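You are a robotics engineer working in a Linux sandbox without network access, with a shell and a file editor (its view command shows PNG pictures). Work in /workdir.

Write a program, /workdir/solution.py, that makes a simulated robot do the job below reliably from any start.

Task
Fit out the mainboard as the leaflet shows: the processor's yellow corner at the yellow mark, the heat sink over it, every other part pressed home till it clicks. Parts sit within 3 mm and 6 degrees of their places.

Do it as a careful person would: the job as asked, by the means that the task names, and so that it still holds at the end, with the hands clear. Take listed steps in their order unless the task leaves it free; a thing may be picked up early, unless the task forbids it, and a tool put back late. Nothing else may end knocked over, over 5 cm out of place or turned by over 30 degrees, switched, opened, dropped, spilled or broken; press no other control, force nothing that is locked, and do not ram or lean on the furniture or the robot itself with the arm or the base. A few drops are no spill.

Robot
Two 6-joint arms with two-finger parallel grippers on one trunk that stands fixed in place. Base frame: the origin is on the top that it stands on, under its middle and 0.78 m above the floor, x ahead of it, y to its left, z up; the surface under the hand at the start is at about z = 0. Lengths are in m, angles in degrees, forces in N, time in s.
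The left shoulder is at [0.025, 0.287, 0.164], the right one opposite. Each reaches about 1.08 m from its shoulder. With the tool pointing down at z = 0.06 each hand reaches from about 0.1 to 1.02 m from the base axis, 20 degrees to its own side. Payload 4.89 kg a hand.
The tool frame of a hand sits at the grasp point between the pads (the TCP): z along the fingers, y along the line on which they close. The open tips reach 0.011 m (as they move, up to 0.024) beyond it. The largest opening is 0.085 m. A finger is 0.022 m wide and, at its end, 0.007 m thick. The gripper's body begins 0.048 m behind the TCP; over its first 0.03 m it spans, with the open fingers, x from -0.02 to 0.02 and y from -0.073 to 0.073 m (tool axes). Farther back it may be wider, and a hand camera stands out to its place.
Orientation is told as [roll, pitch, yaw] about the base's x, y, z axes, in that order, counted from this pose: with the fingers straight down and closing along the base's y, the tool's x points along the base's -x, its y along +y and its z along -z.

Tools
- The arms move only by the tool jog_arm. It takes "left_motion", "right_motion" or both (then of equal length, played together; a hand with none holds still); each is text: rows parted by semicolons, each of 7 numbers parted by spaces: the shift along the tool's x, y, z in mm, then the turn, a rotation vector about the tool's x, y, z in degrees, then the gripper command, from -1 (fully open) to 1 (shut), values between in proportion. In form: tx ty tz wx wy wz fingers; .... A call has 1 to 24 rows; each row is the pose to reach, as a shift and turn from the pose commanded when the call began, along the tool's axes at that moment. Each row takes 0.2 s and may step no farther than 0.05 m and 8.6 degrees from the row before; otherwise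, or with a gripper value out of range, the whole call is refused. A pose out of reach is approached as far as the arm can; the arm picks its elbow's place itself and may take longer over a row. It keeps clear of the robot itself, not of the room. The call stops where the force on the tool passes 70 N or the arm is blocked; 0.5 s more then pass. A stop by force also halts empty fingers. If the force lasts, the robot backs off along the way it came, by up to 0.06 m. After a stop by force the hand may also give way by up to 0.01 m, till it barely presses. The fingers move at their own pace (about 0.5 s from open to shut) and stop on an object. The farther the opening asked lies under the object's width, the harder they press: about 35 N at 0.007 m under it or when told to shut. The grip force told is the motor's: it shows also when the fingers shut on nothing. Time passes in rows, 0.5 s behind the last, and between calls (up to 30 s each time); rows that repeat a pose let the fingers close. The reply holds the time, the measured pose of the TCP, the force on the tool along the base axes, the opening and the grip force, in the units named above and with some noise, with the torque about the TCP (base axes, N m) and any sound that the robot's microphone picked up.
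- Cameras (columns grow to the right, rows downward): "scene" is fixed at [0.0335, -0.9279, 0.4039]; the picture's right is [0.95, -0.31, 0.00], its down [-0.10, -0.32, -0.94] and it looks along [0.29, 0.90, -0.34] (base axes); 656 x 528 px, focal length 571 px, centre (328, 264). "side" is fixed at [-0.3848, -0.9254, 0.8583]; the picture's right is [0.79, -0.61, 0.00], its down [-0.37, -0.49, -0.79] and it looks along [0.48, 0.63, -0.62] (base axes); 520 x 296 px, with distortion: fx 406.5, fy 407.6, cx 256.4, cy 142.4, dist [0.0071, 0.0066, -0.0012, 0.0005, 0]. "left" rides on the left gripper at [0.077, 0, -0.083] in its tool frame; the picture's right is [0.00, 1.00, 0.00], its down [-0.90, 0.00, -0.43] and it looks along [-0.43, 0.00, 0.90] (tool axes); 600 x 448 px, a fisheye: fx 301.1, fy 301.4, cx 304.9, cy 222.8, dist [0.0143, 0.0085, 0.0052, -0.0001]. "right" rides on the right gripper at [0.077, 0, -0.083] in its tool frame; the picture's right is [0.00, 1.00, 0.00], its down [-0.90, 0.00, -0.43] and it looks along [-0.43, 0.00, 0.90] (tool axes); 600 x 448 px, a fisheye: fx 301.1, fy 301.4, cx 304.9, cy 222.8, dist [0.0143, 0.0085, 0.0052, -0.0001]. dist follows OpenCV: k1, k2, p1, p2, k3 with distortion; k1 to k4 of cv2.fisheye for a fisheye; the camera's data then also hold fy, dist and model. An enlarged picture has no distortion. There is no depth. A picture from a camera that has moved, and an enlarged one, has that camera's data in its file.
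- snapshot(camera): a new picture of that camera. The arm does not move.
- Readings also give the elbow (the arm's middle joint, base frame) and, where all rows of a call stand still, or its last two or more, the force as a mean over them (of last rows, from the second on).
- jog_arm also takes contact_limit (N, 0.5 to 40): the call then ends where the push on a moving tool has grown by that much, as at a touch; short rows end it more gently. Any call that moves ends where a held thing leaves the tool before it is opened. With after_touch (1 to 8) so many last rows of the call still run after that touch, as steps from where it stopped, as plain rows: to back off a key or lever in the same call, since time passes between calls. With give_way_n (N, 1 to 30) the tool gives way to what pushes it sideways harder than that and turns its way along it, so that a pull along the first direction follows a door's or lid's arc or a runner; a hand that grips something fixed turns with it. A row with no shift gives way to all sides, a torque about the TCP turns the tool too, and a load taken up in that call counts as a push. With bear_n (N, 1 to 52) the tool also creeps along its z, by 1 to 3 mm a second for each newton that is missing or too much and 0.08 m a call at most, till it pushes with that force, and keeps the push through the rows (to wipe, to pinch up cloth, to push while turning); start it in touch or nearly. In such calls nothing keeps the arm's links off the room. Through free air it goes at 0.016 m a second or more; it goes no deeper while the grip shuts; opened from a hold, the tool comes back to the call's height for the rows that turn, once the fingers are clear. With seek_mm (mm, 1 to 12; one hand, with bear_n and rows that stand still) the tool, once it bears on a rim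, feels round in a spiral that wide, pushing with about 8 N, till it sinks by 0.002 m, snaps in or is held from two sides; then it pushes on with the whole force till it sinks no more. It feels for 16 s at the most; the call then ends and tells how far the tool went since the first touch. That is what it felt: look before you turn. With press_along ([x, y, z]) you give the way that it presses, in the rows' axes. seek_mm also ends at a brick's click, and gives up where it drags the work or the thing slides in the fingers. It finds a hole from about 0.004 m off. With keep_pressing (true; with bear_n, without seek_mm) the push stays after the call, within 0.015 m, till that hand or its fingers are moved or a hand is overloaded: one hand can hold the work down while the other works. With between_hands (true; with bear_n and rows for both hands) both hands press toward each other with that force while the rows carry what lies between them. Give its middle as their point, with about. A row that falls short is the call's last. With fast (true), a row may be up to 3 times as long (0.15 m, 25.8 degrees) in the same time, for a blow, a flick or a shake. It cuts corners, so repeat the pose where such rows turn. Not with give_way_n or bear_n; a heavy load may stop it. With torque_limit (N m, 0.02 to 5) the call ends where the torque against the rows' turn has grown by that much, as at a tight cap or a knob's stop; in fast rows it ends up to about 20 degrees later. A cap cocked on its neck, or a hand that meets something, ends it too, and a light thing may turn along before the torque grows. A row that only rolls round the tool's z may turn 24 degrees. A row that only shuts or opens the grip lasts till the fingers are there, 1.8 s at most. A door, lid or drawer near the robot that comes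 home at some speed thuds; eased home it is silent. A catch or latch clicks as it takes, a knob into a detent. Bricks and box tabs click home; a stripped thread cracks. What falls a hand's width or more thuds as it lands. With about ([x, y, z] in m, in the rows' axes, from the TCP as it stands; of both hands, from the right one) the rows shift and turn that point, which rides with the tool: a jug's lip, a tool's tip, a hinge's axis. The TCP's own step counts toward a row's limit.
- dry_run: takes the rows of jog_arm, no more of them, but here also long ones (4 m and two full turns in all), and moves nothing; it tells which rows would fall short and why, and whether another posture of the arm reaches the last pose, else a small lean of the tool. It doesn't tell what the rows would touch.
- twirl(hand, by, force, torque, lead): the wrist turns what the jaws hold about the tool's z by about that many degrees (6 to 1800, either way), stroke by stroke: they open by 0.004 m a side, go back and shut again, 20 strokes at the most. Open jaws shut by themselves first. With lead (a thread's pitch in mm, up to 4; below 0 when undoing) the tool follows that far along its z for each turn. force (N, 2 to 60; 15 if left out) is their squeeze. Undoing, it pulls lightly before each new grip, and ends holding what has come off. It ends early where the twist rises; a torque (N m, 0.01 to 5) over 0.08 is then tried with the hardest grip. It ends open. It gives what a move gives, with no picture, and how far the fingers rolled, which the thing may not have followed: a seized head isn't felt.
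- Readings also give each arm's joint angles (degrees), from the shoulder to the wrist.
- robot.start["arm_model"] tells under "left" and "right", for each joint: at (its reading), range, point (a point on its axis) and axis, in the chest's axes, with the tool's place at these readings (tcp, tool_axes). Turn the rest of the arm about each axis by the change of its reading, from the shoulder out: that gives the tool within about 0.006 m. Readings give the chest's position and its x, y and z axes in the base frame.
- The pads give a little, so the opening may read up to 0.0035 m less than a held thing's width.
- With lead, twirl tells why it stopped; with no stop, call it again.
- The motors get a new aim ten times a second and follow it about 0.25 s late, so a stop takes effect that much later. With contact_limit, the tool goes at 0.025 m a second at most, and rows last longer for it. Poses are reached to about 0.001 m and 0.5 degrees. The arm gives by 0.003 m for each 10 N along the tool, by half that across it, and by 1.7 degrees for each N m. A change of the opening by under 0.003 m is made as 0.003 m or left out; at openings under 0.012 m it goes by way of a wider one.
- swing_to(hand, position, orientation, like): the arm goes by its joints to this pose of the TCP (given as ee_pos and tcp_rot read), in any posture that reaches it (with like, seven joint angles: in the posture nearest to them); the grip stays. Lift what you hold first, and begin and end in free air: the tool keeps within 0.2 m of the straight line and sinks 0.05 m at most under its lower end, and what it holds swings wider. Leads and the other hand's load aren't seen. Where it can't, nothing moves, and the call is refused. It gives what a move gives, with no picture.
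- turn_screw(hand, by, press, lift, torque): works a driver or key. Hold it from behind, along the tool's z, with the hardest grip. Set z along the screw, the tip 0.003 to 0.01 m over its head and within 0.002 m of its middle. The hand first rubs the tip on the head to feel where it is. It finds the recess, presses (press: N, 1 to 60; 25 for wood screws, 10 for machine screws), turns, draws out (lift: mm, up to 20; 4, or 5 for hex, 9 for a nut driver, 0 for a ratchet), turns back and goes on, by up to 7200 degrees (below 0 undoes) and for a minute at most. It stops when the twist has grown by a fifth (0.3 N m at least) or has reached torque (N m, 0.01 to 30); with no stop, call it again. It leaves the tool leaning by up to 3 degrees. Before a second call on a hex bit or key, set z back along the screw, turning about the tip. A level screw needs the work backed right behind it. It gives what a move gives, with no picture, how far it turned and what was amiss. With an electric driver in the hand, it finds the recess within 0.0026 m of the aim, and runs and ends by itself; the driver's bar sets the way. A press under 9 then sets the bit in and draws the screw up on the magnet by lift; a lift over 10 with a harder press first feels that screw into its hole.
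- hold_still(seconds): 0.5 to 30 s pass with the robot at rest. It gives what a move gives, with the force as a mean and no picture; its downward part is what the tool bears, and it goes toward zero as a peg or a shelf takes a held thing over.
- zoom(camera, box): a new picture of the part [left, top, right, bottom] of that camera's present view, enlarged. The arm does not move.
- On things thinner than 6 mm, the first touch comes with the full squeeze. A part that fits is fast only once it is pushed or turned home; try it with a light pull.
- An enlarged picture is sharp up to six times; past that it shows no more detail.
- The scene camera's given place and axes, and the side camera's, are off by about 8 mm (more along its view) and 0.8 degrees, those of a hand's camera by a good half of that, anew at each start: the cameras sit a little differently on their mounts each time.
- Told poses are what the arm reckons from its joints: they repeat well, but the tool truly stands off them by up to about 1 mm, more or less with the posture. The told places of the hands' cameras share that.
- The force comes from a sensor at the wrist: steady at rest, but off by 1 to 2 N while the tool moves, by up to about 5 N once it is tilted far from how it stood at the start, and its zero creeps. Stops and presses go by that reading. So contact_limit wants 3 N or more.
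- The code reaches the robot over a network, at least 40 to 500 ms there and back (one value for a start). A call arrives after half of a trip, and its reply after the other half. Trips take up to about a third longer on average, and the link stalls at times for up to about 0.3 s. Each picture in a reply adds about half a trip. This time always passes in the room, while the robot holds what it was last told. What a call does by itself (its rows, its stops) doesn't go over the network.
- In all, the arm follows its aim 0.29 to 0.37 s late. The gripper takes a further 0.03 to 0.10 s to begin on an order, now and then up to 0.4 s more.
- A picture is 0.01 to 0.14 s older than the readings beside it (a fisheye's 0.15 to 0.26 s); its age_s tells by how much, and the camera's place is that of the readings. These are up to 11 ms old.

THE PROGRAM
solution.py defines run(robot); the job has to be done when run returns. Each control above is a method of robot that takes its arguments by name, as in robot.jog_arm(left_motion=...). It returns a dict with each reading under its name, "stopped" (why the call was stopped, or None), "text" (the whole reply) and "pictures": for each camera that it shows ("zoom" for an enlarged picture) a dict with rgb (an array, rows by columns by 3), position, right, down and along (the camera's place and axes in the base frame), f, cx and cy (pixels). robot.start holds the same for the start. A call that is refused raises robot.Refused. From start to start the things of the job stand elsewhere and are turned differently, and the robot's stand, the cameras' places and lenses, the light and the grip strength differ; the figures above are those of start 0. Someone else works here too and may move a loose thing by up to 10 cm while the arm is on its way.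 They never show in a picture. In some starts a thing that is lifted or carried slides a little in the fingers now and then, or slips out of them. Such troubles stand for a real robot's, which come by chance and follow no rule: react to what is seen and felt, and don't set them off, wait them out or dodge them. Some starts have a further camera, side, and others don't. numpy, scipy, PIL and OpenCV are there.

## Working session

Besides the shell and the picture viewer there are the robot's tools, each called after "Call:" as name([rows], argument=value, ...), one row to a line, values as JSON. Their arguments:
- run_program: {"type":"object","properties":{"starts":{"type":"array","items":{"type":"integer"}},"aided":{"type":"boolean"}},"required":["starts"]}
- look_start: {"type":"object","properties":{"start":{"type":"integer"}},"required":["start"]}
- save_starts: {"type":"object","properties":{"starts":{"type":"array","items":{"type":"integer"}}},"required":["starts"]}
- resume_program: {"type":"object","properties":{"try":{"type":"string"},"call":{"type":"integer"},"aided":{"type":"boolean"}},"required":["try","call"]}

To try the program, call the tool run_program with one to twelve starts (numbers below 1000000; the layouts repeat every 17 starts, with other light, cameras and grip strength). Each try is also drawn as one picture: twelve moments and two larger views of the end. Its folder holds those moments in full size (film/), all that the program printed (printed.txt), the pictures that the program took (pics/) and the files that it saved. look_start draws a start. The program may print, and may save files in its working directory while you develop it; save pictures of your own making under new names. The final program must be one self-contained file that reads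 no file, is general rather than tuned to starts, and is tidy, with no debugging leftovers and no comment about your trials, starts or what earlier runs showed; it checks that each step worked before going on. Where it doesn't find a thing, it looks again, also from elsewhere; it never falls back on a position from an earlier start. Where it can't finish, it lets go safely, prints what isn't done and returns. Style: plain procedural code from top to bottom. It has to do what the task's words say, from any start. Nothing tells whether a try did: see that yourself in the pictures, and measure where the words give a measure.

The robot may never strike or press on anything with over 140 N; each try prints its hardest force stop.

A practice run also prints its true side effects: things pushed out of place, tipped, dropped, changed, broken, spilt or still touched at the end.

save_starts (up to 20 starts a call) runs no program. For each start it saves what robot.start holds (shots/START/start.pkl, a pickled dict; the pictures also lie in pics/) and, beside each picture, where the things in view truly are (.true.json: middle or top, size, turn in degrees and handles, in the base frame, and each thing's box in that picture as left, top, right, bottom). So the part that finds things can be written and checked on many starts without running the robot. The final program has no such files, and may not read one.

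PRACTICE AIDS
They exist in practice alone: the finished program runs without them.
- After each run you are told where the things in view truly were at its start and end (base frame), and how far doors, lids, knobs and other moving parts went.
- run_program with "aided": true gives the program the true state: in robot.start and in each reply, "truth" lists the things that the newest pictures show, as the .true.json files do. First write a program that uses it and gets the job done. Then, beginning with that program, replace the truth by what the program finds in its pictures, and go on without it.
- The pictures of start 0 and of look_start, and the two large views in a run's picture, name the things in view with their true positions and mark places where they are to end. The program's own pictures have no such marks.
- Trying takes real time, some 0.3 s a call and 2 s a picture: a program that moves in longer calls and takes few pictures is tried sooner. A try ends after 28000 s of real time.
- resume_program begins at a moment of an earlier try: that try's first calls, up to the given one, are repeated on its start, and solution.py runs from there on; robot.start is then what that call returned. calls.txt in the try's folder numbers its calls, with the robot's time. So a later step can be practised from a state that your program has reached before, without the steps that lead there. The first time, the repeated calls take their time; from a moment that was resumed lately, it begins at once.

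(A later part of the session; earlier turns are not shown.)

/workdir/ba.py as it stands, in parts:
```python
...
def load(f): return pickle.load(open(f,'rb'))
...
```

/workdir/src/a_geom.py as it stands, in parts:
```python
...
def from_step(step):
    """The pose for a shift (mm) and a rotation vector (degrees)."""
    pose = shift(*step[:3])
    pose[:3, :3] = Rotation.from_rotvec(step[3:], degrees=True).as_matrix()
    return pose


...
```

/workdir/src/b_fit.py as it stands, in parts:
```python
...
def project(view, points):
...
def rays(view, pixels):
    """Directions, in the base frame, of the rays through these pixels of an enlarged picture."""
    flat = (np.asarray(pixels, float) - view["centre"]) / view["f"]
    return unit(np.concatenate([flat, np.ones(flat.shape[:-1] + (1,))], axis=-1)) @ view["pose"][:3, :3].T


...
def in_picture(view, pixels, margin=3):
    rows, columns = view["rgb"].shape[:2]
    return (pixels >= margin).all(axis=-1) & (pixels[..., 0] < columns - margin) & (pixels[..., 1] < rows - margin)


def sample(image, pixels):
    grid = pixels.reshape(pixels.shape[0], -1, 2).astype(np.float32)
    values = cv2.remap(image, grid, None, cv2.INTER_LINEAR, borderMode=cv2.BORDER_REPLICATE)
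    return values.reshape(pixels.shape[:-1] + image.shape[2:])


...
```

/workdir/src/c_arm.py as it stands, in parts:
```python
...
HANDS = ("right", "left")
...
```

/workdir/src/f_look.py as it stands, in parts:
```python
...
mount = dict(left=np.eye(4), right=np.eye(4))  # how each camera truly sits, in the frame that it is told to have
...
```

```bash
cd /workdir; cat src/g_plan.py src/i_handle.py
```

```text
# ---------------------------------------------------------------- how each part is taken and where it goes

SPINS = [turn(EZ, degrees) for degrees in range(0, 360, 15)]
ALL_ROUND = range(-180, 180, 15)


def pinches(centre, closing, width, face, tilts, depths, offsets=(0,), up=EZ, drawback=0.0):
    """Ways to take a part by two opposite faces, each with a cost that falls as more of the face is under the pads.

    face gives their half sizes, across and up. The tool is tilted about the line on which it closes;
    its tips go past the centre by a depth, and it stands beside it by an offset.
    """
    axes = frame(np.array(centre, float), np.cross(closing, up), up)
    grid = np.linspace(-0.95, 0.95, 20)
    points = np.array([[u * face[0], 0, v * face[1]] for u in grid for v in grid])
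    found = []
    for tilt in tilts:
        way = turn(EY, tilt) @ DOWN
        across, ahead = points @ way[:3, 0], points @ way[:3, 2]
        for depth in depths:
            for offset in offsets:
                inset = np.minimum(11 - np.abs(across - offset), depth - ahead)
                area = 4 * face[0] * face[1] * np.clip(inset / 1.5, 0, 1).mean()
                cost = drawback + 15 / np.sqrt(area + 1e-3) + 0.04 * abs(offset)
                found += [dict(pose=axes @ way @ shift(offset, 0, depth - tip_ahead(width)) @ side, width=width, cost=cost,
                               way=(int(np.argmax(closing)), tilt, n)) for n, side in enumerate(HALVES) if area > 14]
    return found


def card_pinches(name):
    front, top = KINDS[name]["front"], KINDS[name]["top"]
    return (pinches((0, 0, top - 6), EX, 1.6, (30, 6), (0,), (0, 2), (0,))
            + pinches((-6.2, front + 1, top + 6), EY, 2, (8.8, 6), range(-180, 180, 10), range(0, 8), range(-9, 10), drawback=3)
            + pinches((0, 0, top / 2), EZ, top, (10, 0.8), (0, 180), (5, 8), up=EX, drawback=3))


STEPS = (0, -3, 3, -5, 5, -7, 7, -9, 9)
# turns: how the part may be turned and still be the same. entry: how far over its seat it begins to meet it.
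# clicks: whether it has to be pressed home. stands: where it can be stood up, if not on the bench.
HANDLING = {
    "processor": dict(turns=[np.eye(4)], entry=3, clicks=False,
                      grasps=pinches((0, 0, 2.2), EX, 37.5, (15, 2.2), (0,), (1.9, 1.2))),
    "regulator heat sink": dict(turns=HALVES, entry=4, clicks=True,
                                grasps=pinches((0, 0, 13), EX, 14, (20, 11), (0, -15, 15), (3, 0, -3))
                                + pinches((0, 0, 12), EY, 42, (7, 12), ALL_ROUND, (-3, 0, 3, 5), STEPS, drawback=0.3)),
    "chipset heat sink": dict(turns=HALVES, entry=4, clicks=True,
                              grasps=[grasp for closing in (EY, EX) for grasp in
                                      pinches((0, 0, 9), closing, 34, (17, 9), ALL_ROUND, (-2, 1, 4), (0, -5, 5))]),
    "beeper": dict(turns=SPINS, entry=5.5, clicks=True,
                   stands=("tray", [shift(*TRAY_SOCKETS[4], 17)]),
                   grasps=pinches((0, 0, 6), EY, 14, (2.5, 6), ALL_ROUND, (2, 3, 4, 5), STEPS)),
    "coin cell": dict(turns=SPINS, entry=3.5, clicks=True, spare=4.5,
                      grasps=pinches((0, 0, 1.6), EY, 20, (8, 1.6), (0,), (1.0, 0.6))),
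    "memory stick": dict(turns=[np.eye(4)], entry=7, clicks=True,
                         stands=("rack", [shift(*row[:2], 8.2) @ half for row in RACK_WELLS for half in HALVES]),
                         grasps=pinches((0, 0, 24), EY, 5.2, (30, 11.6), (0, -15, 15), (2, -2))),
    "round heat sink": dict(turns=HALVES, entry=12.5, clicks=False,
                            grasps=[grasp for closing in (EX, EY) for grasp in
                                    pinches((0, 0, 28.5), closing, 55.8, (14, 1.5), (0,), (6,))]),
    "push pin": dict(turns=SPINS, entry=8.5, clicks=True,
                     stands=("tray", [shift(*socket, 17) for socket in TRAY_SOCKETS[:4]]),
                     grasps=pinches((0, 0, 17), EY, 14, (2.5, 7), ALL_ROUND, (2, 3, 4, 5, 6.5), STEPS)),
    "fan": dict(turns=QUARTERS, entry=5, clicks=True,
                grasps=pinches((0, 0, 7.5), EY, 50, (20, 7.5), ALL_ROUND, (-1, 2, 4), (0, -5, 5))),
    "blue card": dict(turns=[np.eye(4)], entry=9, clicks=True, grasps=card_pinches("blue card"),
                      stands=("holder", [shift(*HOLDER_WELLS[0][:2], 8.2) @ half for half in HALVES])),
    "yellow card": dict(turns=[np.eye(4)], entry=9, clicks=True, grasps=card_pinches("yellow card"),
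                        stands=("holder", [shift(*HOLDER_WELLS[1][:2], 8.2) @ half for half in HALVES])),
}

# The leaflet's steps in their order: the part, what it goes on, and its place there.
JOB = ([("processor", "board", shift(0, 0, 17))]
       + [("regulator heat sink", "board", shift(65, y, 14)) for y in (26, -26)]
       + [("chipset heat sink", "board", shift(-115, -80, 14)), ("beeper", "board", shift(-91, -46, 19)),
          ("coin cell", "board", shift(-129, -26, 17))]
       + [("memory stick", "board", shift(-5, y, 14.3)) for y in MEMORY_ROWS]
       + [("round heat sink", "board", shift(0, 0, 21.4))]
       + [("push pin", "round heat sink", shift(x, y, 3)) for x, y in ((40, 40), (-40, -40), (40, -40), (-40, 40))]
       + [("fan", "round heat sink", shift(0, 0, 30)),
          ("blue card", "board", shift(-95, 47, 13)), ("yellow card", "board", shift(-135, 72, 13))])


# ---------------------------------------------------------------- planning a move


def lean_costs(poses, grasp, limit):
    lean = np.degrees(np.arccos(np.clip(-poses[:, 2, :3] @ grasp["pose"][:3, 2], -1, 1)))
    return np.where(lean <= limit, 1.5 * (lean / limit) ** 2, np.inf)


def cheapest_reach(hand, grasp, poses, costs, around, wrist, known):
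    """Of these poses of a part, the one at which the hand holds it with most ease: its cost, number and wrist angle."""
    best = (np.inf, None, None)
    fingers = finger_solids(grasp["width"], grasp["width"] + 4)
    for n in np.argsort(costs):
        if costs[n] >= best[0]:
            break
        tool, key = poses[n] @ grasp["pose"], (hand, n, grasp["way"])
        if key not in known:
            known[key] = min(arm_room(hand, pose, around) for pose in (tool, tool @ shift(z=-45))), joints_for(hand, tool)
        room, q = known[key]
        if room >= 0:
            cost = costs[n] + 0.05 * max(0, 10 - room) + abs(q[5] - wrist) / 500
            room = gap(carried(tool, fingers), around, 4) if cost < best[0] else 0
            if room > 0.5 and cost + 0.12 * (4 - room) ** 2 < best[0]:
                best = cost + 0.12 * (4 - room) ** 2, n, q[5]
    return best


def plan_move(name, targets, lean_limit, shunned=(), drawbacks=0.0):
    """The best hand and grasp to bring a part to one of these poses, or None.

    Gives the hand, the grasp, how the part's frame is turned for it, and the target's number.
    """
    if len(targets) == 0:
        return None
    handling, own = HANDLING[things[name]["kind"]], KINDS[things[name]["kind"]]["solids"]
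    starts = things[name]["pose"] @ np.array(handling["turns"])
    targets = shift(z=handling.get("spare", 0.7)) @ np.array(targets)
    around = {hand: all_round(hand, [name]) for hand in HANDS}
    options = [(grasp["cost"] + 0.6 * (hand != now.get("hand")) + 2.0 * list(shunned).count((hand, grasp["way"])), hand, grasp,
                lean_costs(starts, grasp, 62), lean_costs(targets, grasp, lean_limit) + drawbacks)
               for grasp in handling["grasps"] for hand in HANDS]
    best, known_starts, known_ends = (np.inf, None), {}, {}
    for cost, hand, grasp, at_start, at_end in sorted(options, key=lambda o: o[0] + o[3].min() + o[4].min()):
        if cost + at_start.min() + at_end.min() >= best[0]:
            break
        if gap(carried(grasp["pose"], finger_solids(grasp["width"] + 2, grasp["width"] + 6)), own, 1) < 0.9:
            continue
        first, start, wrist = cheapest_reach(hand, grasp, starts, at_start, around[hand], joints_of(hand)[5], known_starts)
        if cost + first + at_end.min() < best[0]:
            second, end, _ = cheapest_reach(hand, grasp, targets, at_end, around[hand], wrist, known_ends)
            if cost + first + second < best[0]:
                best = cost + first + second, (hand, grasp, handling["turns"][start], end)
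    return best[1]


def free_spots(name, count=5):
    """Places on the bench with room round them, near the part and the board."""
    radius = KINDS[things[name]["kind"]]["radius"]
    around = standing_about([name])[1:]
    spots = [np.array([x, y, 0.0]) for x in range(160, 661, 25) for y in range(-480, 481, 25)]
    spots.sort(key=lambda spot: np.linalg.norm(spot - middle_of(name)) + 1.2 * np.linalg.norm(spot - middle_of("board")))
    chosen = []
    for spot in spots:
        if len(chosen) < count and all(np.linalg.norm(spot - other) > 70 for other in chosen):
            if gap(rod(spot, spot + 60 * EZ, radius)[None], around) > 24:
                chosen.append(spot)
    return chosen


def resting_poses(name, attitudes):
    """The part's poses when it is laid on the bench at a free spot, turned in one of these ways."""
    form = KINDS[things[name]["kind"]]
    poses = []
    for spot in free_spots(name):
        for attitude in attitudes:
            centred = attitude @ shift(*-form["middle"])
            lowest = apply(centred, form["shape"]["corners"])[:, 2].min()
            poses += [shift(*spot[:2], -lowest) @ turn(EZ, yaw) @ centred for yaw in range(0, 360, 45)]
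    return poses


def free_stands(name):
    """Where the part can be stood upright: on what, and its poses there."""
    handling, own = HANDLING[things[name]["kind"]], KINDS[things[name]["kind"]]["solids"]
    if "stands" not in handling:
        return None, resting_poses(name, [np.eye(4)])
    fixture, places = handling["stands"]
    around = standing_about([name, fixture])
    return fixture, [place @ spin for place in places for spin in handling["turns"]
                     if gap(carried(things[fixture]["pose"] @ place, own), around) > 2]


# ---------------------------------------------------------------- handling one part


def widest_opening(tool, width, around, spares=(14, 10, 7, 4.5)):
    """How far the fingers can open round a part without coming nearer to other things than need be."""
    rooms = [gap(carried(tool, finger_solids(width, min(WIDEST, width + spare))), around, 2.5) for spare in spares]
    return min(WIDEST, width + next(spare for spare, room in zip(spares, rooms) if room > rooms[-1] - 0.1))


def back_off(hand, distance=45.0):
    return slide(hand, aim_of(hand) @ shift(z=-distance), 15)


def take(name, hand, grasp):
    """Picks a part up. Gives what went wrong, or None."""
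    tool = things[name]["pose"] @ grasp["pose"]
    opening_asked[hand] = widest_opening(tool, grasp["width"], standing_about([name]))
    trouble = travel(hand, tool @ shift(z=-45))
    if trouble:
        return trouble
    view = zoom(hand, ball(middle_of(name), 1.15 * KINDS[things[name]["kind"]]["radius"] + 4))
    pose, score = fit_thing(name, [view], (0.7, 0.7, 0.4, 0.5, 0.5, 1), axes=shift(*middle_of(name)))
    DEBUG("pre", name, view, pose, score)
    if score < 0.25:
        return "not where it was"
    things[name]["pose"] = pose
    tool = pose @ grasp["pose"]
    if slide(hand, tool, 15, contact_limit=7):
        if to_step(inverse(tool) @ tool_of(hand))[2] < -2.5:
            back_off(hand)
            return "something in the way"
        slide(hand, shift(z=0.7) @ aim_of(hand))
    DEBUG("down", hand)
    set_fingers(hand, 0)
    DEBUG("shut", hand)
    if not -3 < opening_of(hand) - grasp["width"] < 2 or opening_of(hand) < 0.6:
        set_fingers(hand, widest_opening(tool, grasp["width"], standing_about([name])))
        back_off(hand)
        return "missed"
    off = to_step(inverse(tool_of(hand)) @ tool)
    held[hand] = name, from_step(off * [1, 0, 1, 0, 1, 0]) @ inverse(grasp["pose"])
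    slide(hand, shift(z=25) @ aim_of(hand), 8)
    DEBUG("lifted", hand)
    return None


def see_in_hand(hand):
    """Brings what is known of the held part's place in the fingers up to date. Gives how well it was seen."""
    name, tool = held[hand][0], tool_of(hand)
    things[name]["pose"] = tool @ held[hand][1]
    view = zoom(hand, ball(middle_of(name), 1.1 * KINDS[things[name]["kind"]]["radius"] + 3))
    pose, score = fit_thing(name, [view], (0.5, 0.15, 0.5, 0.5, 1.5, 0.5), axes=tool @ shift(z=15))
    DEBUG("hand", name, view, pose, score)
    things[name]["pose"] = pose
    held[hand] = name, inverse(tool) @ pose
    return score


def see_fixture(hand, fixture, spot):
    view = zoom(hand, ball(spot, 65))
    pose, score = fit_thing(fixture, [view], (1, 1, 0.4, 0.1, 0.1, 0.3), axes=shift(*spot))
    DEBUG("seat", fixture, view, pose, score)
    return pose if score > 0.3 else things[fixture]["pose"]


def press(hand, force):
    """Pushes straight down. Tells whether it clicked."""
    jog(hand, [aim_of(hand)] * 4, bear_n=force, press_along=[float(n) for n in -tool_of(hand)[2, :3]])
    DEBUG("press", hand)
    return "heard:" in now["reply"]["text"]


def let_go(hand):
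    name, tool = held[hand][0], tool_of(hand)
    things[name]["pose"] = tool @ held[hand][1]
    held[hand] = None
    set_fingers(hand, widest_opening(tool, opening_of(hand), standing_about([name]), (10, 7, 4.5)))
    DEBUG("open", hand)
    back_off(hand)
    DEBUG("away", hand)


def put(hand, fixture, place, clicks):
    """Sets the held part down at its place on a fixture, or on the bench. Gives what went wrong, or None."""
    name = held[hand][0]
    entry = HANDLING[things[name]["kind"]]["entry"]
    seat = things[fixture]["pose"] @ place if fixture else place
    trouble = travel(hand, shift(z=entry + 12) @ seat @ inverse(held[hand][1]))
    if trouble:
        return trouble
    see_in_hand(hand)
    if fixture:
        seat = see_fixture(hand, fixture, seat[:3, 3]) @ place
    tool = seat @ inverse(held[hand][1])
    slide(hand, shift(z=entry + 4) @ tool)
    slide(hand, shift(z=-1.5) @ tool, 3, contact_limit=5)
    DEBUG("touch", hand, seat)
    if clicks:
        press(hand, 30)
        DEBUG("pressed", hand, seat)
    let_go(hand)
    return None
```

```bash
cd /workdir; cat dbg.py e5.py e4.py s1.py ba.py mock.py t3.py mk.sh show.sh grid.py
```

```text
# ==== DEV ONLY
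import pickle,time,re
np.set_printoptions(suppress=True,precision=2,linewidth=200)
def overlay(view,items,scale=1,gain=1.3):
    im=(255*(view['rgb'][:,:,::-1]/255.)**(1/gain)).astype('u1'); im=cv2.resize(im,None,fx=scale,fy=scale,interpolation=cv2.INTER_CUBIC)
    for it in items:
        shape,pose=it[:2]; col=it[2] if len(it)>2 else (255,0,255)
        for u in project(view,apply(pose,shape['points'][visible_edges(shape,pose,view)])):
            u=(u+.5)*scale-.5; cv2.circle(im,(int(u[0]*16),int(u[1]*16)),12,col,-1,cv2.LINE_AA,4)
    return im
def keep(tag,view,items=()):
    pickle.dump({k:v for k,v in view.items() if k!='edges'},open(tag+'.pkl','wb')); cv2.imwrite(tag+'.png',overlay(view,items))
def P(T): return to_step(T)
def show(tag,hand,full=False):
    r=now['reply']
    print(f"[{r['clock']:.1f}] {tag}: pos",tool_of(hand)[:3,3],'rot',np.array(r[hand+'_tcp_rot']),'F',np.array(r[hand+'_wrist_force']),'w %.2f g %.1f'%(opening_of(hand),r[hand+'_gripper_force']),'stopped',r.get('stopped'))
    if full: print('   TEXT:',' | '.join(l for l in r['text'].split('\n') if not re.match(r'(left_|right_|chest|clock)',l)))
COUNT=[0]
def DEBUG(tag,*a):
    r=now['reply']
    if len(a)==4:
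        name,view,pose,score=a; COUNT[0]+=1; f=f"{COUNT[0]:03d}_{tag}_{name.replace(' ','_')}"
        print(f"[{r['clock']:.0f}] {f}: moved",P(shift(*-middle_of(name))@pose@inverse(things[name]['pose'])@shift(*middle_of(name))),'score %.2f'%score)
        view['name']=name; view['kind']=things[name]['kind']; view['prior']=things[name]['pose']; view['fitted']=pose
        keep(f,view,[(KINDS[things[name]['kind']]['shape'],pose)])
    else:
        hand=a[0]; heard=[l for l in r['text'].split('\n') if l.startswith('heard')]
        print(f"[{r["clock"]:.0f}] {tag}: pos",tool_of(hand)[:3,3].round(1),'F',np.array(r[hand+'_wrist_force']),'w %.1f'%opening_of(hand),*heard,re.sub(r"stopped in row|the force on the tool|; the commanded.*| hand|as was asked","",r.get("stopped") or ""), P(inverse(a[1])@tool_of(hand)@held[hand][1]) if len(a)>1 else "")
def save(tag,v):
    pickle.dump({k:x for k,x in v.items() if k!='edges'},open(tag+'.pkl','wb')); cv2.imwrite(tag+'.png',v['rgb'][:,:,::-1])
def run(robot):
    now.update(robot=robot,reply=robot.start)
    things['leaflet']=dict(kind='leaflet',pose=shift(545,130,0)); things['leaflet2']=dict(kind='leaflet',pose=shift(545,-50,0))
    ST=dict(right=[(170,-130),(430,-130),(600,-380),(330,-420)],left=[(170,130),(430,130),(480,420),(230,400)])
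    for hand in HANDS:
        s=1 if hand=='right' else -1
        c=np.array([355.,0,12]); k=0
        for dx,dy,d,sl,az in [(0,0,290,5,180),(-70,60,220,25,140),(50,70,160,25,100),(0,0,200,40,60),(40,-40,260,10,30),(0,0,150,25,180),(-60,-70,180,40,220),(60,-60,240,20,260),(-30,40,170,10,300),(0,0,260,30,325)]:
            t=travel(hand,aimed_at(c+[dx,s*dy,0],d,sl,180+s*(az-180)))
            if t: print(hand,k,t)
            else: save(f'cal_{hand}{k}',zoom(hand,ball(c,105 if k==0 else 90)))
            k+=1
        k=0
        for x,y in ST[hand]:
            c=np.array([x,y,10.]); sides=[]
            pts=c+np.array([[u,v,0] for u in(-130,0,130) for v in(-130,0,130)])
            for n in range(2):
                tool=next((t for t in (viewpoint(hand,pts,d,None,sides) for d in(380,450,320)) if t is not None),None)
                if tool is None: print('no viewpoint',hand,x,y); break
                sides.append(apply(tool,CAMERA[:3,3])-c); t=travel(hand,tool)
                if t: print(hand,'survey',k,t)
                save(f'sur_{hand}{k}',zoom(hand,ball(c,215))); k+=1
        if not travel(hand,aimed_at(np.array([260,-s*400.,0]),200,25,150 if s>0 else 210)):
          for w in(85,50,20):
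            set_fingers(hand,w); save(f'fin_{hand}{w}',zoom(hand,apply(tool_of(hand),box(-14,14,-w/2-12,w/2+12,-20,30))))
        opening_asked[hand]=85
def xmove(name,fixture,places,limit,clicks):
    t=time.time()
    pl=plan_move(name,[things[fixture]['pose']@p if fixture else p for p in places],limit)
    if pl is None: print('NO PLAN',name,'%.1fs'%(time.time()-t)); return False
    hand,g,spin,n=pl; things[name]['pose']=things[name]['pose']@spin
    print('== PLAN',name,hand,g['way'],'cost %.2f'%g['cost'],g['pose'][:3,3],'to',fixture,P(places[n]),'%.1fs'%(time.time()-t))
    tr=take(name,hand,g)
    if tr: print('TROUBLE',tr); return False
    tr=put(hand,fixture,places[n],clicks)
    if tr: print('TROUBLE',tr); return False
    return True
def xlook(name,hand,slack=(2,2,1,3,3,3),reaches=(3,2,1.2,.7,.5)):
    vs=look_round(hand,outline_of(name),name)
    p,sc=fit_thing(name,vs,slack,reaches,axes=shift(*middle_of(name)))
    for v in vs: DEBUG('look',name,v,p,sc)
    things[name]['pose']=p
def xfit(name,job,hand):
    kind,fixture,place=JOB[job]; places=[place@t for t in HANDLING[kind]['turns']]
    xlook(name,hand)
    if not xmove(name,fixture,places,22,HANDLING[kind]['clicks']):
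        if held['left'] or held['right']: return
        f,pl=free_stands(name)
        ok=xmove(name,f,pl,72,False)
        if not ok and not(held['left'] or held['right']):
            att=things[name]['pose'].copy(); att[:3,3]=0
            if xmove(name,None,resting_poses(name,[att]),62,False):
                xlook(name,now['hand']); ok=xmove(name,f,pl,72,False)
        if ok:
            xlook(name,now['hand'])
            if 'card' in name:
                T=things[name]['pose']; h=now['hand']
                for k,(az,sl) in enumerate(((180,55),(150,45),(210,45))):
                    side=T[:3,:3]@turn(EZ,az)[:3,:3]; tw=side@turn(EY,sl)[:3,2]; tool=frame(middle_of(name)+230*tw,-side[:,1],-tw)@inverse(CAMERA)
                    opening_asked[h]=85
                    if travel(h,tool) is None: v=with_covers(zoom(h,ball(middle_of(name),95)),name); DEBUG('side',name,v,T,0)
            xmove(name,fixture,places,22,True)
    xlook(name,now['hand']); print('   RESULT',name,P(inverse(things[fixture]['pose']@place)@things[name]['pose']))
def run(robot):
    setup1(robot)
    xfit('blue card',16,'left'); xfit('yellow card',17,'right')
    xfit('reg',1,'right'); xfit('beeper',4,'right'); xfit('round heat sink',10,'right'); xfit('pin',11,'right')
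def setup1(robot):
    now.update(robot=robot,reply=robot.start)
    for h,x in (('left',[-0.0033644555132519966, -0.00024571273546168426, 0.0023916685500670687, -0.00035676186392420174, 0.007047072723905514, -0.011410975054124884]),('right',[-0.004607480169965105, -0.002003015553511223, 0.007086171948041775, 0.002807856532891442, 0.017545834333153758, 0.011352388230757798])):
        mount[h]=from_step(np.r_[np.array(x[:3])*1000,np.degrees(x[3:])])
    def add(n,k,x,y,z,yaw,T=np.eye(4)): things[n]=dict(kind=k or n,pose=shift(x,y,z)@turn(EZ,yaw)@T)
    add('board',0,394.7,0,0,.3); add('tray',0,279.7,-221.3,0,0); add('rack',0,330,243.5,0,-4); add('holder',0,476,280,0,.3); add('leaflet',0,570,60,0,0)
    add('processor',0,279.7,-221.3,15,-.3); add('coin cell',0,280,-279.5,15,0); add('round heat sink',0,480,-250,0,6); add('fan',0,554,-406,0,171)
    add('chipset heat sink',0,149,-237,0,111); add('reg','regulator heat sink',360,-354.8,14.7,134.4,turn(EY,90)@shift(0,0,-12))
    add('reg2','regulator heat sink',378,-187,14,62,turn(EY,71)@shift(0,0,-12))
    add('beeper',0,214,-201,7,0,turn(EY,90)@shift(0,0,-3.5)); add('pin','push pin',373.6,-465.3,7,-43.5,turn(EY,90)@shift(0,0,-8))
    for k in range(4): add(f'stick{k}','memory stick',330,243.5,8,-4,shift(0,(k-1.5)*27))
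    add('blue card',0,419.7,419.7,15.2,13,turn(EY,-90)); add('yellow card',0,195.3,406.5,15.2,204.5,turn(EY,-90))
import numpy as np,cv2,pickle,sys
from scipy.spatial.transform import Rotation as Rot
from scipy.optimize import least_squares
def load(f): return pickle.load(open(f,'rb'))
def pose_of(p,x):
    C=np.c_[p['right'],p['down'],p['along']]; U,_,Vt=np.linalg.svd(C); C=U@Vt
    return p['position']+C@x[:3], C@Rot.from_rotvec(x[3:6]).as_matrix()
def ortho(p,x,c,z,half,res):
    o,C=pose_of(p,x); n=int(2*half/res); g=(np.arange(n)-n/2+.5)*res
    X,Y=np.meshgrid(g,g,indexing='ij'); P=np.stack([c[0]-X,c[1]-Y,np.full_like(X,z)],-1)
    q=(P-o)@C; u=p['cx']+p['f']*q[...,0]/q[...,2]; v=p['cy']+p['f']*q[...,1]/q[...,2]
    return cv2.remap(p['rgb'],u.astype('f4'),v.astype('f4'),cv2.INTER_LINEAR),u,v
def calib(pics,c,off=0.0,verbose=True):
    x=np.zeros(6); sift=cv2.SIFT_create(3000,contrastThreshold=0.02); F=[]
    for p in pics:
        im,u,v=ortho(p,x,c,0.011,0.09,0.0002)
        g=cv2.cvtColor(im,cv2.COLOR_RGB2GRAY); kp,_=sift.detectAndCompute(g,None)
        kp={(round(k.pt[0],1),round(k.pt[1],1)):cv2.KeyPoint(k.pt[0],k.pt[1],k.size,0,k.response,k.octave) for k in kp}
        kp,de=sift.compute(g,list(kp.values()))
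        pts=np.array([k.pt for k in kp],'f4')
        uv=np.c_[cv2.remap(u.astype('f4'),pts[None,:,0]-.25,pts[None,:,1]-.25,1)[0],cv2.remap(v.astype('f4'),pts[None,:,0]-.25,pts[None,:,1]-.25,1)[0]]
        F.append((pts,de,uv))
    bf=cv2.BFMatcher(); tr={}
    for j in range(1,len(pics)):
        for m,n in bf.knnMatch(F[0][1],F[j][1],k=2):
            if m.distance<0.7*n.distance and np.linalg.norm(F[0][0][m.queryIdx]-F[j][0][m.trainIdx])<100:
                tr.setdefault(m.queryIdx,[(0,F[0][2][m.queryIdx])]).append((j,F[j][2][m.trainIdx]))
    tr=[t for t in tr.values() if len(t)>=6]
    I=np.array([i for i,t in enumerate(tr) for _ in t]); J=np.array([j for t in tr for j,_ in t]); UV=np.array([u for t in tr for _,u in t])+off
    K=np.array([[p['f'],p['cx'],p['cy']] for p in pics])[J]
    d=np.c_[(UV-K[:,1:])/K[:,:1],np.ones(len(J))]; d/=np.linalg.norm(d,axis=1)[:,None]
    w=np.ones(len(J))
    def res(x,ret=False):
        oc=[pose_of(p,x) for p in pics]
        O=np.array([a for a,_ in oc]); C=np.array([b for _,b in oc])
        if len(x)>6: O=O+x[6:].reshape(-1,3)
        D=np.einsum('nij,nj->ni',C[J],d); M=np.eye(3)-D[:,:,None]*D[:,None,:]
        A=np.zeros((len(tr),3,3)); b=np.zeros((len(tr),3))
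        np.add.at(A,I,M*w[:,None,None]); np.add.at(b,I,np.einsum('nij,nj->ni',M,O[J])*w[:,None])
        X=np.linalg.solve(A,b[...,None])[...,0]; r=np.einsum('nij,nj->ni',M,X[I]-O[J])*1000
        if ret: return r,X
        return np.r_[(r*np.sqrt(w)[:,None]).ravel(),x[6:]*1000*0.3]
    for s in (3,1,.5,.3,.2):
        x=least_squares(res,x,x_scale=1e-3).x; r,X=res(x,True); e=np.linalg.norm(r,axis=1); w=1/(1+(e/s)**2)**2
    if verbose:
        print(len(tr),'tracks',x[:3]*1000,np.degrees(x[3:]),'med',np.median(e))
        for j in range(len(pics)): print(j,(J==j).sum(),np.median(r[J==j],axis=0).round(2),np.median(e[J==j]).round(2))
        h,b=np.histogram(X[:,2]*1000,np.arange(5,20,0.25)); print([(float(a),int(c)) for a,c in zip(b,h) if c>3])
    return x,X
if __name__=='__main__':
  for h in('left','right'):
    pics=[load(f'runs/005_start1/{h}{i}.pkl') for i in range(14)]
    print(pics[0]['f'])
    for off in (0,0.5):
        x,X=calib(pics,[0.36,0],off,off==0.5); print(off,x[:3]*1000,np.degrees(x[3:]))
    np.save(f'cal_{h}_1.npy',x)
# kinematic stand-in for the robot (dev only)
class Mock:
    def __init__(s,start):
        s.start=start; s.r=dict(start); s.r['stopped']=None; s.r['text']=''; s.rows=0; s.calls=0; s.pics=0
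    def jog_arm(s,**kw):
        s.calls+=1; r=dict(s.r)
        for h in HANDS:
            if h+'_motion' in kw:
                rows=[np.array(x.split(),float) for x in kw[h+'_motion'].split(';')]; prev=np.zeros(7)
                for x in rows:
                    d=to_step(inverse(from_step(prev[:6]))@from_step(x[:6])); assert np.linalg.norm(d[:3])<=50 and np.linalg.norm(d[3:])<=8.6,d; prev=x
                s.rows+=len(rows); T=tool_of(h)@from_step(rows[-1][:6]); r['clock']+=.2*len(rows)+.8
                r[h+'_ee_pos']=T[:3,3]/1000; r[h+'_tcp_rot']=Rotation.from_matrix((T@DOWN)[:3,:3]).as_euler('xyz',degrees=True)
                q=joints_for(h,T)
                if q is not None: r[h+'_joint angles']=np.insert(q,2,0)
                r[h+'_width']=.085*(1-rows[-1][6])/2
        s.r=r; return r
def why(hand,tool,around):
    q=joints_for(hand,tool)
    if q is None: return 'IK'
    links, body = arm_at(hand, q)[1], carried(tool, HAND_BODY)
    return q.round(0),np.round([gap(body, around) - 5, gap(links[2:], around) - 12, gap(body, links[3:5]) - 5,gap(np.vstack([body, links[4:]]), links[:2]) - 10],1)
import time,pickle
exec(open('solution.py').read()); exec(open('mock.py').read())
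def zoom(hand,points): now['robot'].pics+=1; return {}
def fit_thing(name,*a,**k): return things[name]['pose'],.8
def DEBUG(*a): pass
_sf=set_fingers
def set_fingers(hand,o):
    _sf(hand,o)
    if o==0: now['reply'][hand+'_width']=W[0]/1000
_take=take; W=[0]
def take(name,hand,g): W[0]=g['width']; return _take(name,hand,g)
_jog=jog
def jog(hand,poses,opening=None,**k):
    r=_jog(hand,poses,opening,**k)
    if opening_asked[hand]==0: now['reply'][hand+'_width']=W[0]/1000
    return r
m=Mock(pickle.load(open('shots/1/start.pkl','rb'))); t0=time.time(); run(m); print(m.rows,m.calls,m.pics,m.r['clock'],time.time()-t0)
#!/bin/bash
# mk.sh extra...  -> solution.py
cd /workdir; cat src/*.py "$@" > solution.py; python3 -m py_compile solution.py
#!/bin/bash
d=$(ls -d /workdir/runs/* | tail -1); [ -n "$1" ] && d=$(ls -d /workdir/runs/$1*); echo $d; cut -c1-230 $d/printed.txt
import cv2,numpy as np,sys
# usage: grid.py out cols size [flip] files...
out,cols,size=sys.argv[1],int(sys.argv[2]),int(sys.argv[3]); fs=sys.argv[4:]; flip=False
if fs[0]=='flip': flip=True; fs=fs[1:]
ims=[]
for f in fs:
    im=cv2.imread(f)
    if flip: im=np.ascontiguousarray(im[::-1,::-1])
    s=size/max(im.shape[:2]); im=cv2.resize(im,None,fx=s,fy=s,interpolation=cv2.INTER_AREA if s<1 else cv2.INTER_CUBIC)
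    cv2.putText(im,f.split('/')[-1][:-4],(3,14),0,0.5,(0,255,255),1)
    ims.append(im)
H=max(i.shape[0] for i in ims); W=max(i.shape[1] for i in ims)
ims=[np.pad(i,((0,H-i.shape[0]),(0,W-i.shape[1]),(0,0))) for i in ims]
while len(ims)%cols: ims.append(np.zeros_like(ims[0]))
cv2.imwrite(out,np.vstack([np.hstack(ims[i:i+cols]) for i in range(0,len(ims),cols)]))
```

```bash
cd /workdir; cat runs/012_start0/printed.txt; tail -3 runs/012_start0/calls.txt; python3 grid.py v/s.png 4 450 runs/012_start0/sur_right?.png runs/012_start0/sur_left?.png; ls -la --time-style=full-iso runs/012_start*/printed.txt
```

```text
right 4 no way there
left 4 no way there
71 108.3 s zoom
72 110.9 s jog_arm
73 111.0 s zoom
-rw-r--r-- 1 agent agent 41 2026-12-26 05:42:31.322262432 +0000 runs/012_start0/printed.txt
-rw-r--r-- 1 agent agent 41 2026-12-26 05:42:29.959834457 +0000 runs/012_start1/printed.txt
-rw-r--r-- 1 agent agent 41 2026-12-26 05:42:31.250826361 +0000 runs/012_start2/printed.txt
-rw-r--r-- 1 agent agent 41 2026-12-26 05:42:31.517289146 +0000 runs/012_start3/printed.txt
```

View /workdir/v/s.png

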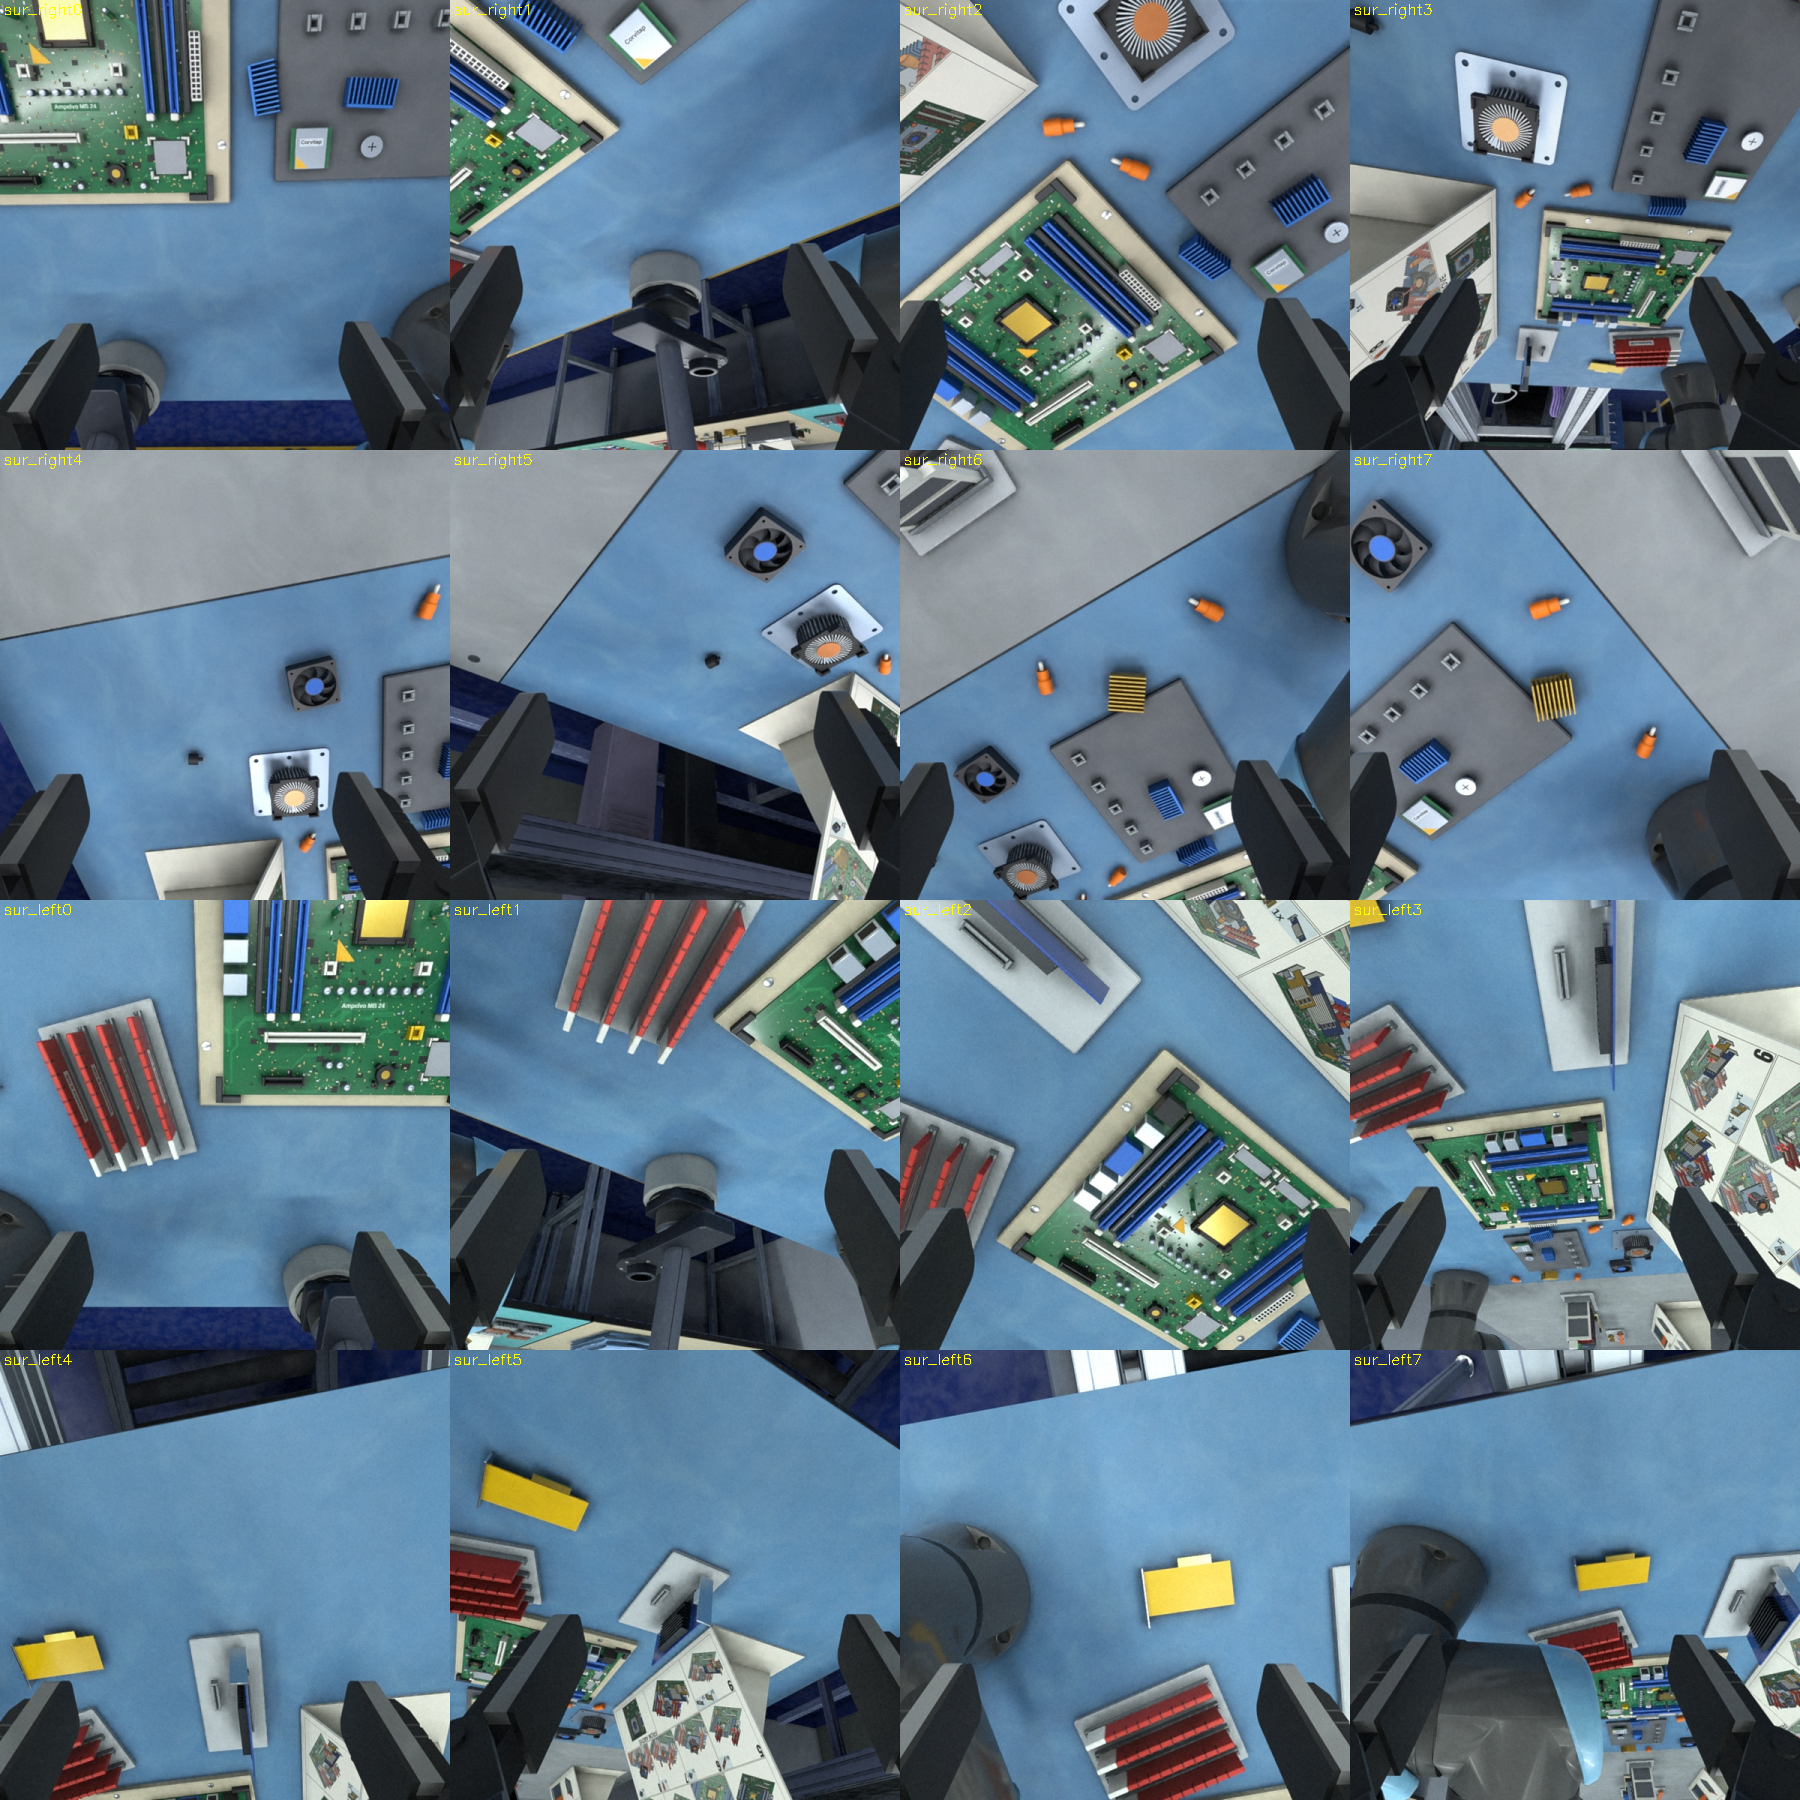

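```bash
cd /workdir; cat > src/h_calib.py <<'EOF'


# ---------------------------------------------------------------- finding out how the hands' cameras sit


def level_grid(low, high, z, pitch):
    """Points on a level, in rows by y and columns by x."""
    x, y = np.meshgrid(np.arange(low[0], high[0], pitch), np.arange(low[1], high[1], pitch))
    return np.dstack([x, y, np.full(x.shape, float(z))])


def features(view, grid):
    """Marked spots in the picture as it would be from straight above: places on the grid, descriptions, pixels."""
    pixels = project(view, grid).astype(np.float32)
    grey = cv2.cvtColor(sample(view["rgb"], pixels), cv2.COLOR_RGB2GRAY)
    sift = cv2.SIFT_create(3000, contrastThreshold=0.02)
    spots = {spot.pt: cv2.KeyPoint(*spot.pt, spot.size, 0, spot.response, spot.octave)
             for spot in sift.detect(grey, in_picture(view, pixels, 8).astype(np.uint8))}
    spots, descriptions = sift.compute(grey, list(spots.values()))
    places = np.array([spot.pt for spot in spots]).reshape(-1, 2) - 0.25
    return places, descriptions, sample(pixels, places)


def feature_tracks(views, centre):
    """Rows of a spot's number, a view's number and the pixel, for spots of the first view that others show too."""
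    grid = level_grid(centre - 100, centre + 100, centre[2], 0.22)
    (places, descriptions, pixels), *others = [features(view, grid) for view in views]
    rows = [[n, 0, *pixel] for n, pixel in enumerate(pixels)]
    for number, other in enumerate(others, 1):
        for best, second in cv2.BFMatcher().knnMatch(descriptions, other[1], k=2):
            if best.distance < 0.7 * second.distance and np.linalg.norm(places[best.queryIdx] - other[0][best.trainIdx]) < 120:
                rows.append([best.queryIdx, number, *other[2][best.trainIdx]])
    rows = np.array(rows)
    spot = rows[:, 0].astype(int)
    return rows[np.bincount(spot)[spot] >= 4]


def ray_misses(step, told, ways, spot, weight):
    """By how much the rays to each spot miss their common point, if the camera sits so."""
    poses = told @ from_step(step)
    eyes, ways = poses[:, :3, 3], np.einsum("nij,nj->ni", poses[:, :3, :3], ways)
    across = (np.eye(3) - ways[:, :, None] * ways[:, None]) * np.sqrt(weight)[:, None, None]
    normal, side = np.zeros((spot.max() + 1, 3, 3)), np.zeros((spot.max() + 1, 3, 1))
    np.add.at(normal, spot, across @ across)
    np.add.at(side, spot, across @ across @ eyes[:, :, None])
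    return (across @ (np.linalg.solve(normal + 1e-12 * np.eye(3), side)[spot] - eyes[:, :, None])).ravel()


def fit_mount(views, centre):
    """How the camera sits, and by how much the rays then miss."""
    rows = feature_tracks(views, centre)
    spot, seen = np.unique(rows[:, 0], return_inverse=True)[1], [views[int(n)] for n in rows[:, 1]]
    ways = np.array([rays(dict(view, pose=np.eye(4)), pixel) for view, pixel in zip(seen, rows[:, 2:])])
    told, step, weight = np.array([view["told"] for view in seen]), np.zeros(6), np.ones(len(rows))
    for tolerance in (3, 1, 0.5, 0.3, 0.2, 0.2):
        fit = least_squares(ray_misses, step, args=(told, ways, spot, weight))
        step, miss = fit.x, np.linalg.norm(fit.fun.reshape(-1, 3), axis=1) / np.sqrt(weight)
        weight = 1 / (1 + (miss / tolerance) ** 2) ** 2
    DEBUG("mount", step, spot.max(), np.bincount(rows[:, 1].astype(int)), [np.median(miss[rows[:, 1] == n]).round(2) for n in range(len(views))])
    return from_step(step), np.median(miss)
EOF
cat > lib.py <<'EOF'
import glob,os,sys,json
for f in sorted(glob.glob('/workdir/src/*.py')): exec(compile(open(f).read(),f,'exec'))
exec(open('/workdir/dbg.py').read())
def DEBUG(*a):
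    if VERB: print(*a)
VERB=True
def loadv(pat,M=None):
    vs=[]
    for f in sorted(glob.glob(pat)):
        v=pickle.load(open(f,'rb')); v['file']=f
        if M is not None: v['pose']=v['told']@M[v['hand']]
        vs.append(v)
    return vs
EOF
cat > t4.py <<'EOF'
exec(open('lib.py').read())
for s in range(4):
    M={}
    for h in HANDS:
        t=time.time(); vs=loadv(f'runs/012_start{s}/cal_{h}?.pkl'); M[h],e=fit_mount(vs,np.array([355.,0,12])); print(s,h,'%.3f %.1fs'%(e,time.time()-t))
    pickle.dump(M,open(f'runs/012_start{s}/mount.pk','wb'))
EOF
python3 t4.py | sed 's/np.float64//g'
```

```text
mount [ 2.58 -1.73  1.02 -0.35 -0.17  0.2 ] 193 [194 119  78 123 135 108  95 153  81] [(0.06), (0.21), (0.51), (0.52), (0.08), (0.72), (0.1), (0.06), (0.1)]
0 right 0.124 2.9s
mount [ 0.09 -2.23  6.53 -0.22  0.49  0.15] 173 [174 105  63 126 132 107 116 129  66] [(0.24), (0.27), (0.35), (0.09), (0.06), (0.87), (0.25), (0.09), (0.14)]
0 left 0.199 2.9s
mount [-4.23 -2.61  6.66  0.01  0.88  0.29] 205 [206 106  78 148 144 123 128 160 102] [(0.1), (0.15), (0.23), (0.08), (0.07), (0.39), (0.07), (0.07), (0.08)]
1 right 0.096 2.7s
mount [-2.68 -0.22  2.86  0.03  0.25 -0.3 ] 169 [170  93  53 114 123  94  93 134  93] [(0.05), (0.11), (0.35), (0.24), (0.04), (0.04), (0.32), (0.07), (0.34)]
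1 left 0.095 2.9s
mount [ 3.11 -0.31 -8.28 -0.1   0.   -0.35] 174 [175  97  62 119 118 104  80 137 101] [(0.25), (0.16), (0.56), (0.05), (0.08), (0.15), (0.13), (0.07), (0.22)]
2 right 0.138 2.8s
mount [ 3.19 -1.92  9.07  0.2  -0.25  0.24] 183 [184 107  70 137 146 112 111 140  88] [(0.32), (0.11), (0.17), (0.25), (0.07), (0.13), (0.14), (0.07), (0.53)]
2 left 0.157 2.7s
mount [ 1.81  2.31 -3.14 -0.6  -0.69 -0.41] 161 [162  97  38  90  95 101 105 120  88] [(0.15), (0.43), (0.24), (0.17), (0.27), (0.07), (0.1), (0.1), (0.53)]
3 right 0.173 2.4s
mount [-0.91 -3.15 -2.16  0.06  0.57 -0.07] 151 [152  95 113  91  78  85  34 117 103] [(0.07), (0.5), (0.07), (0.21), (0.33), (0.09), (0.16), (0.11), (0.24)]
3 left 0.145 2.9s
```

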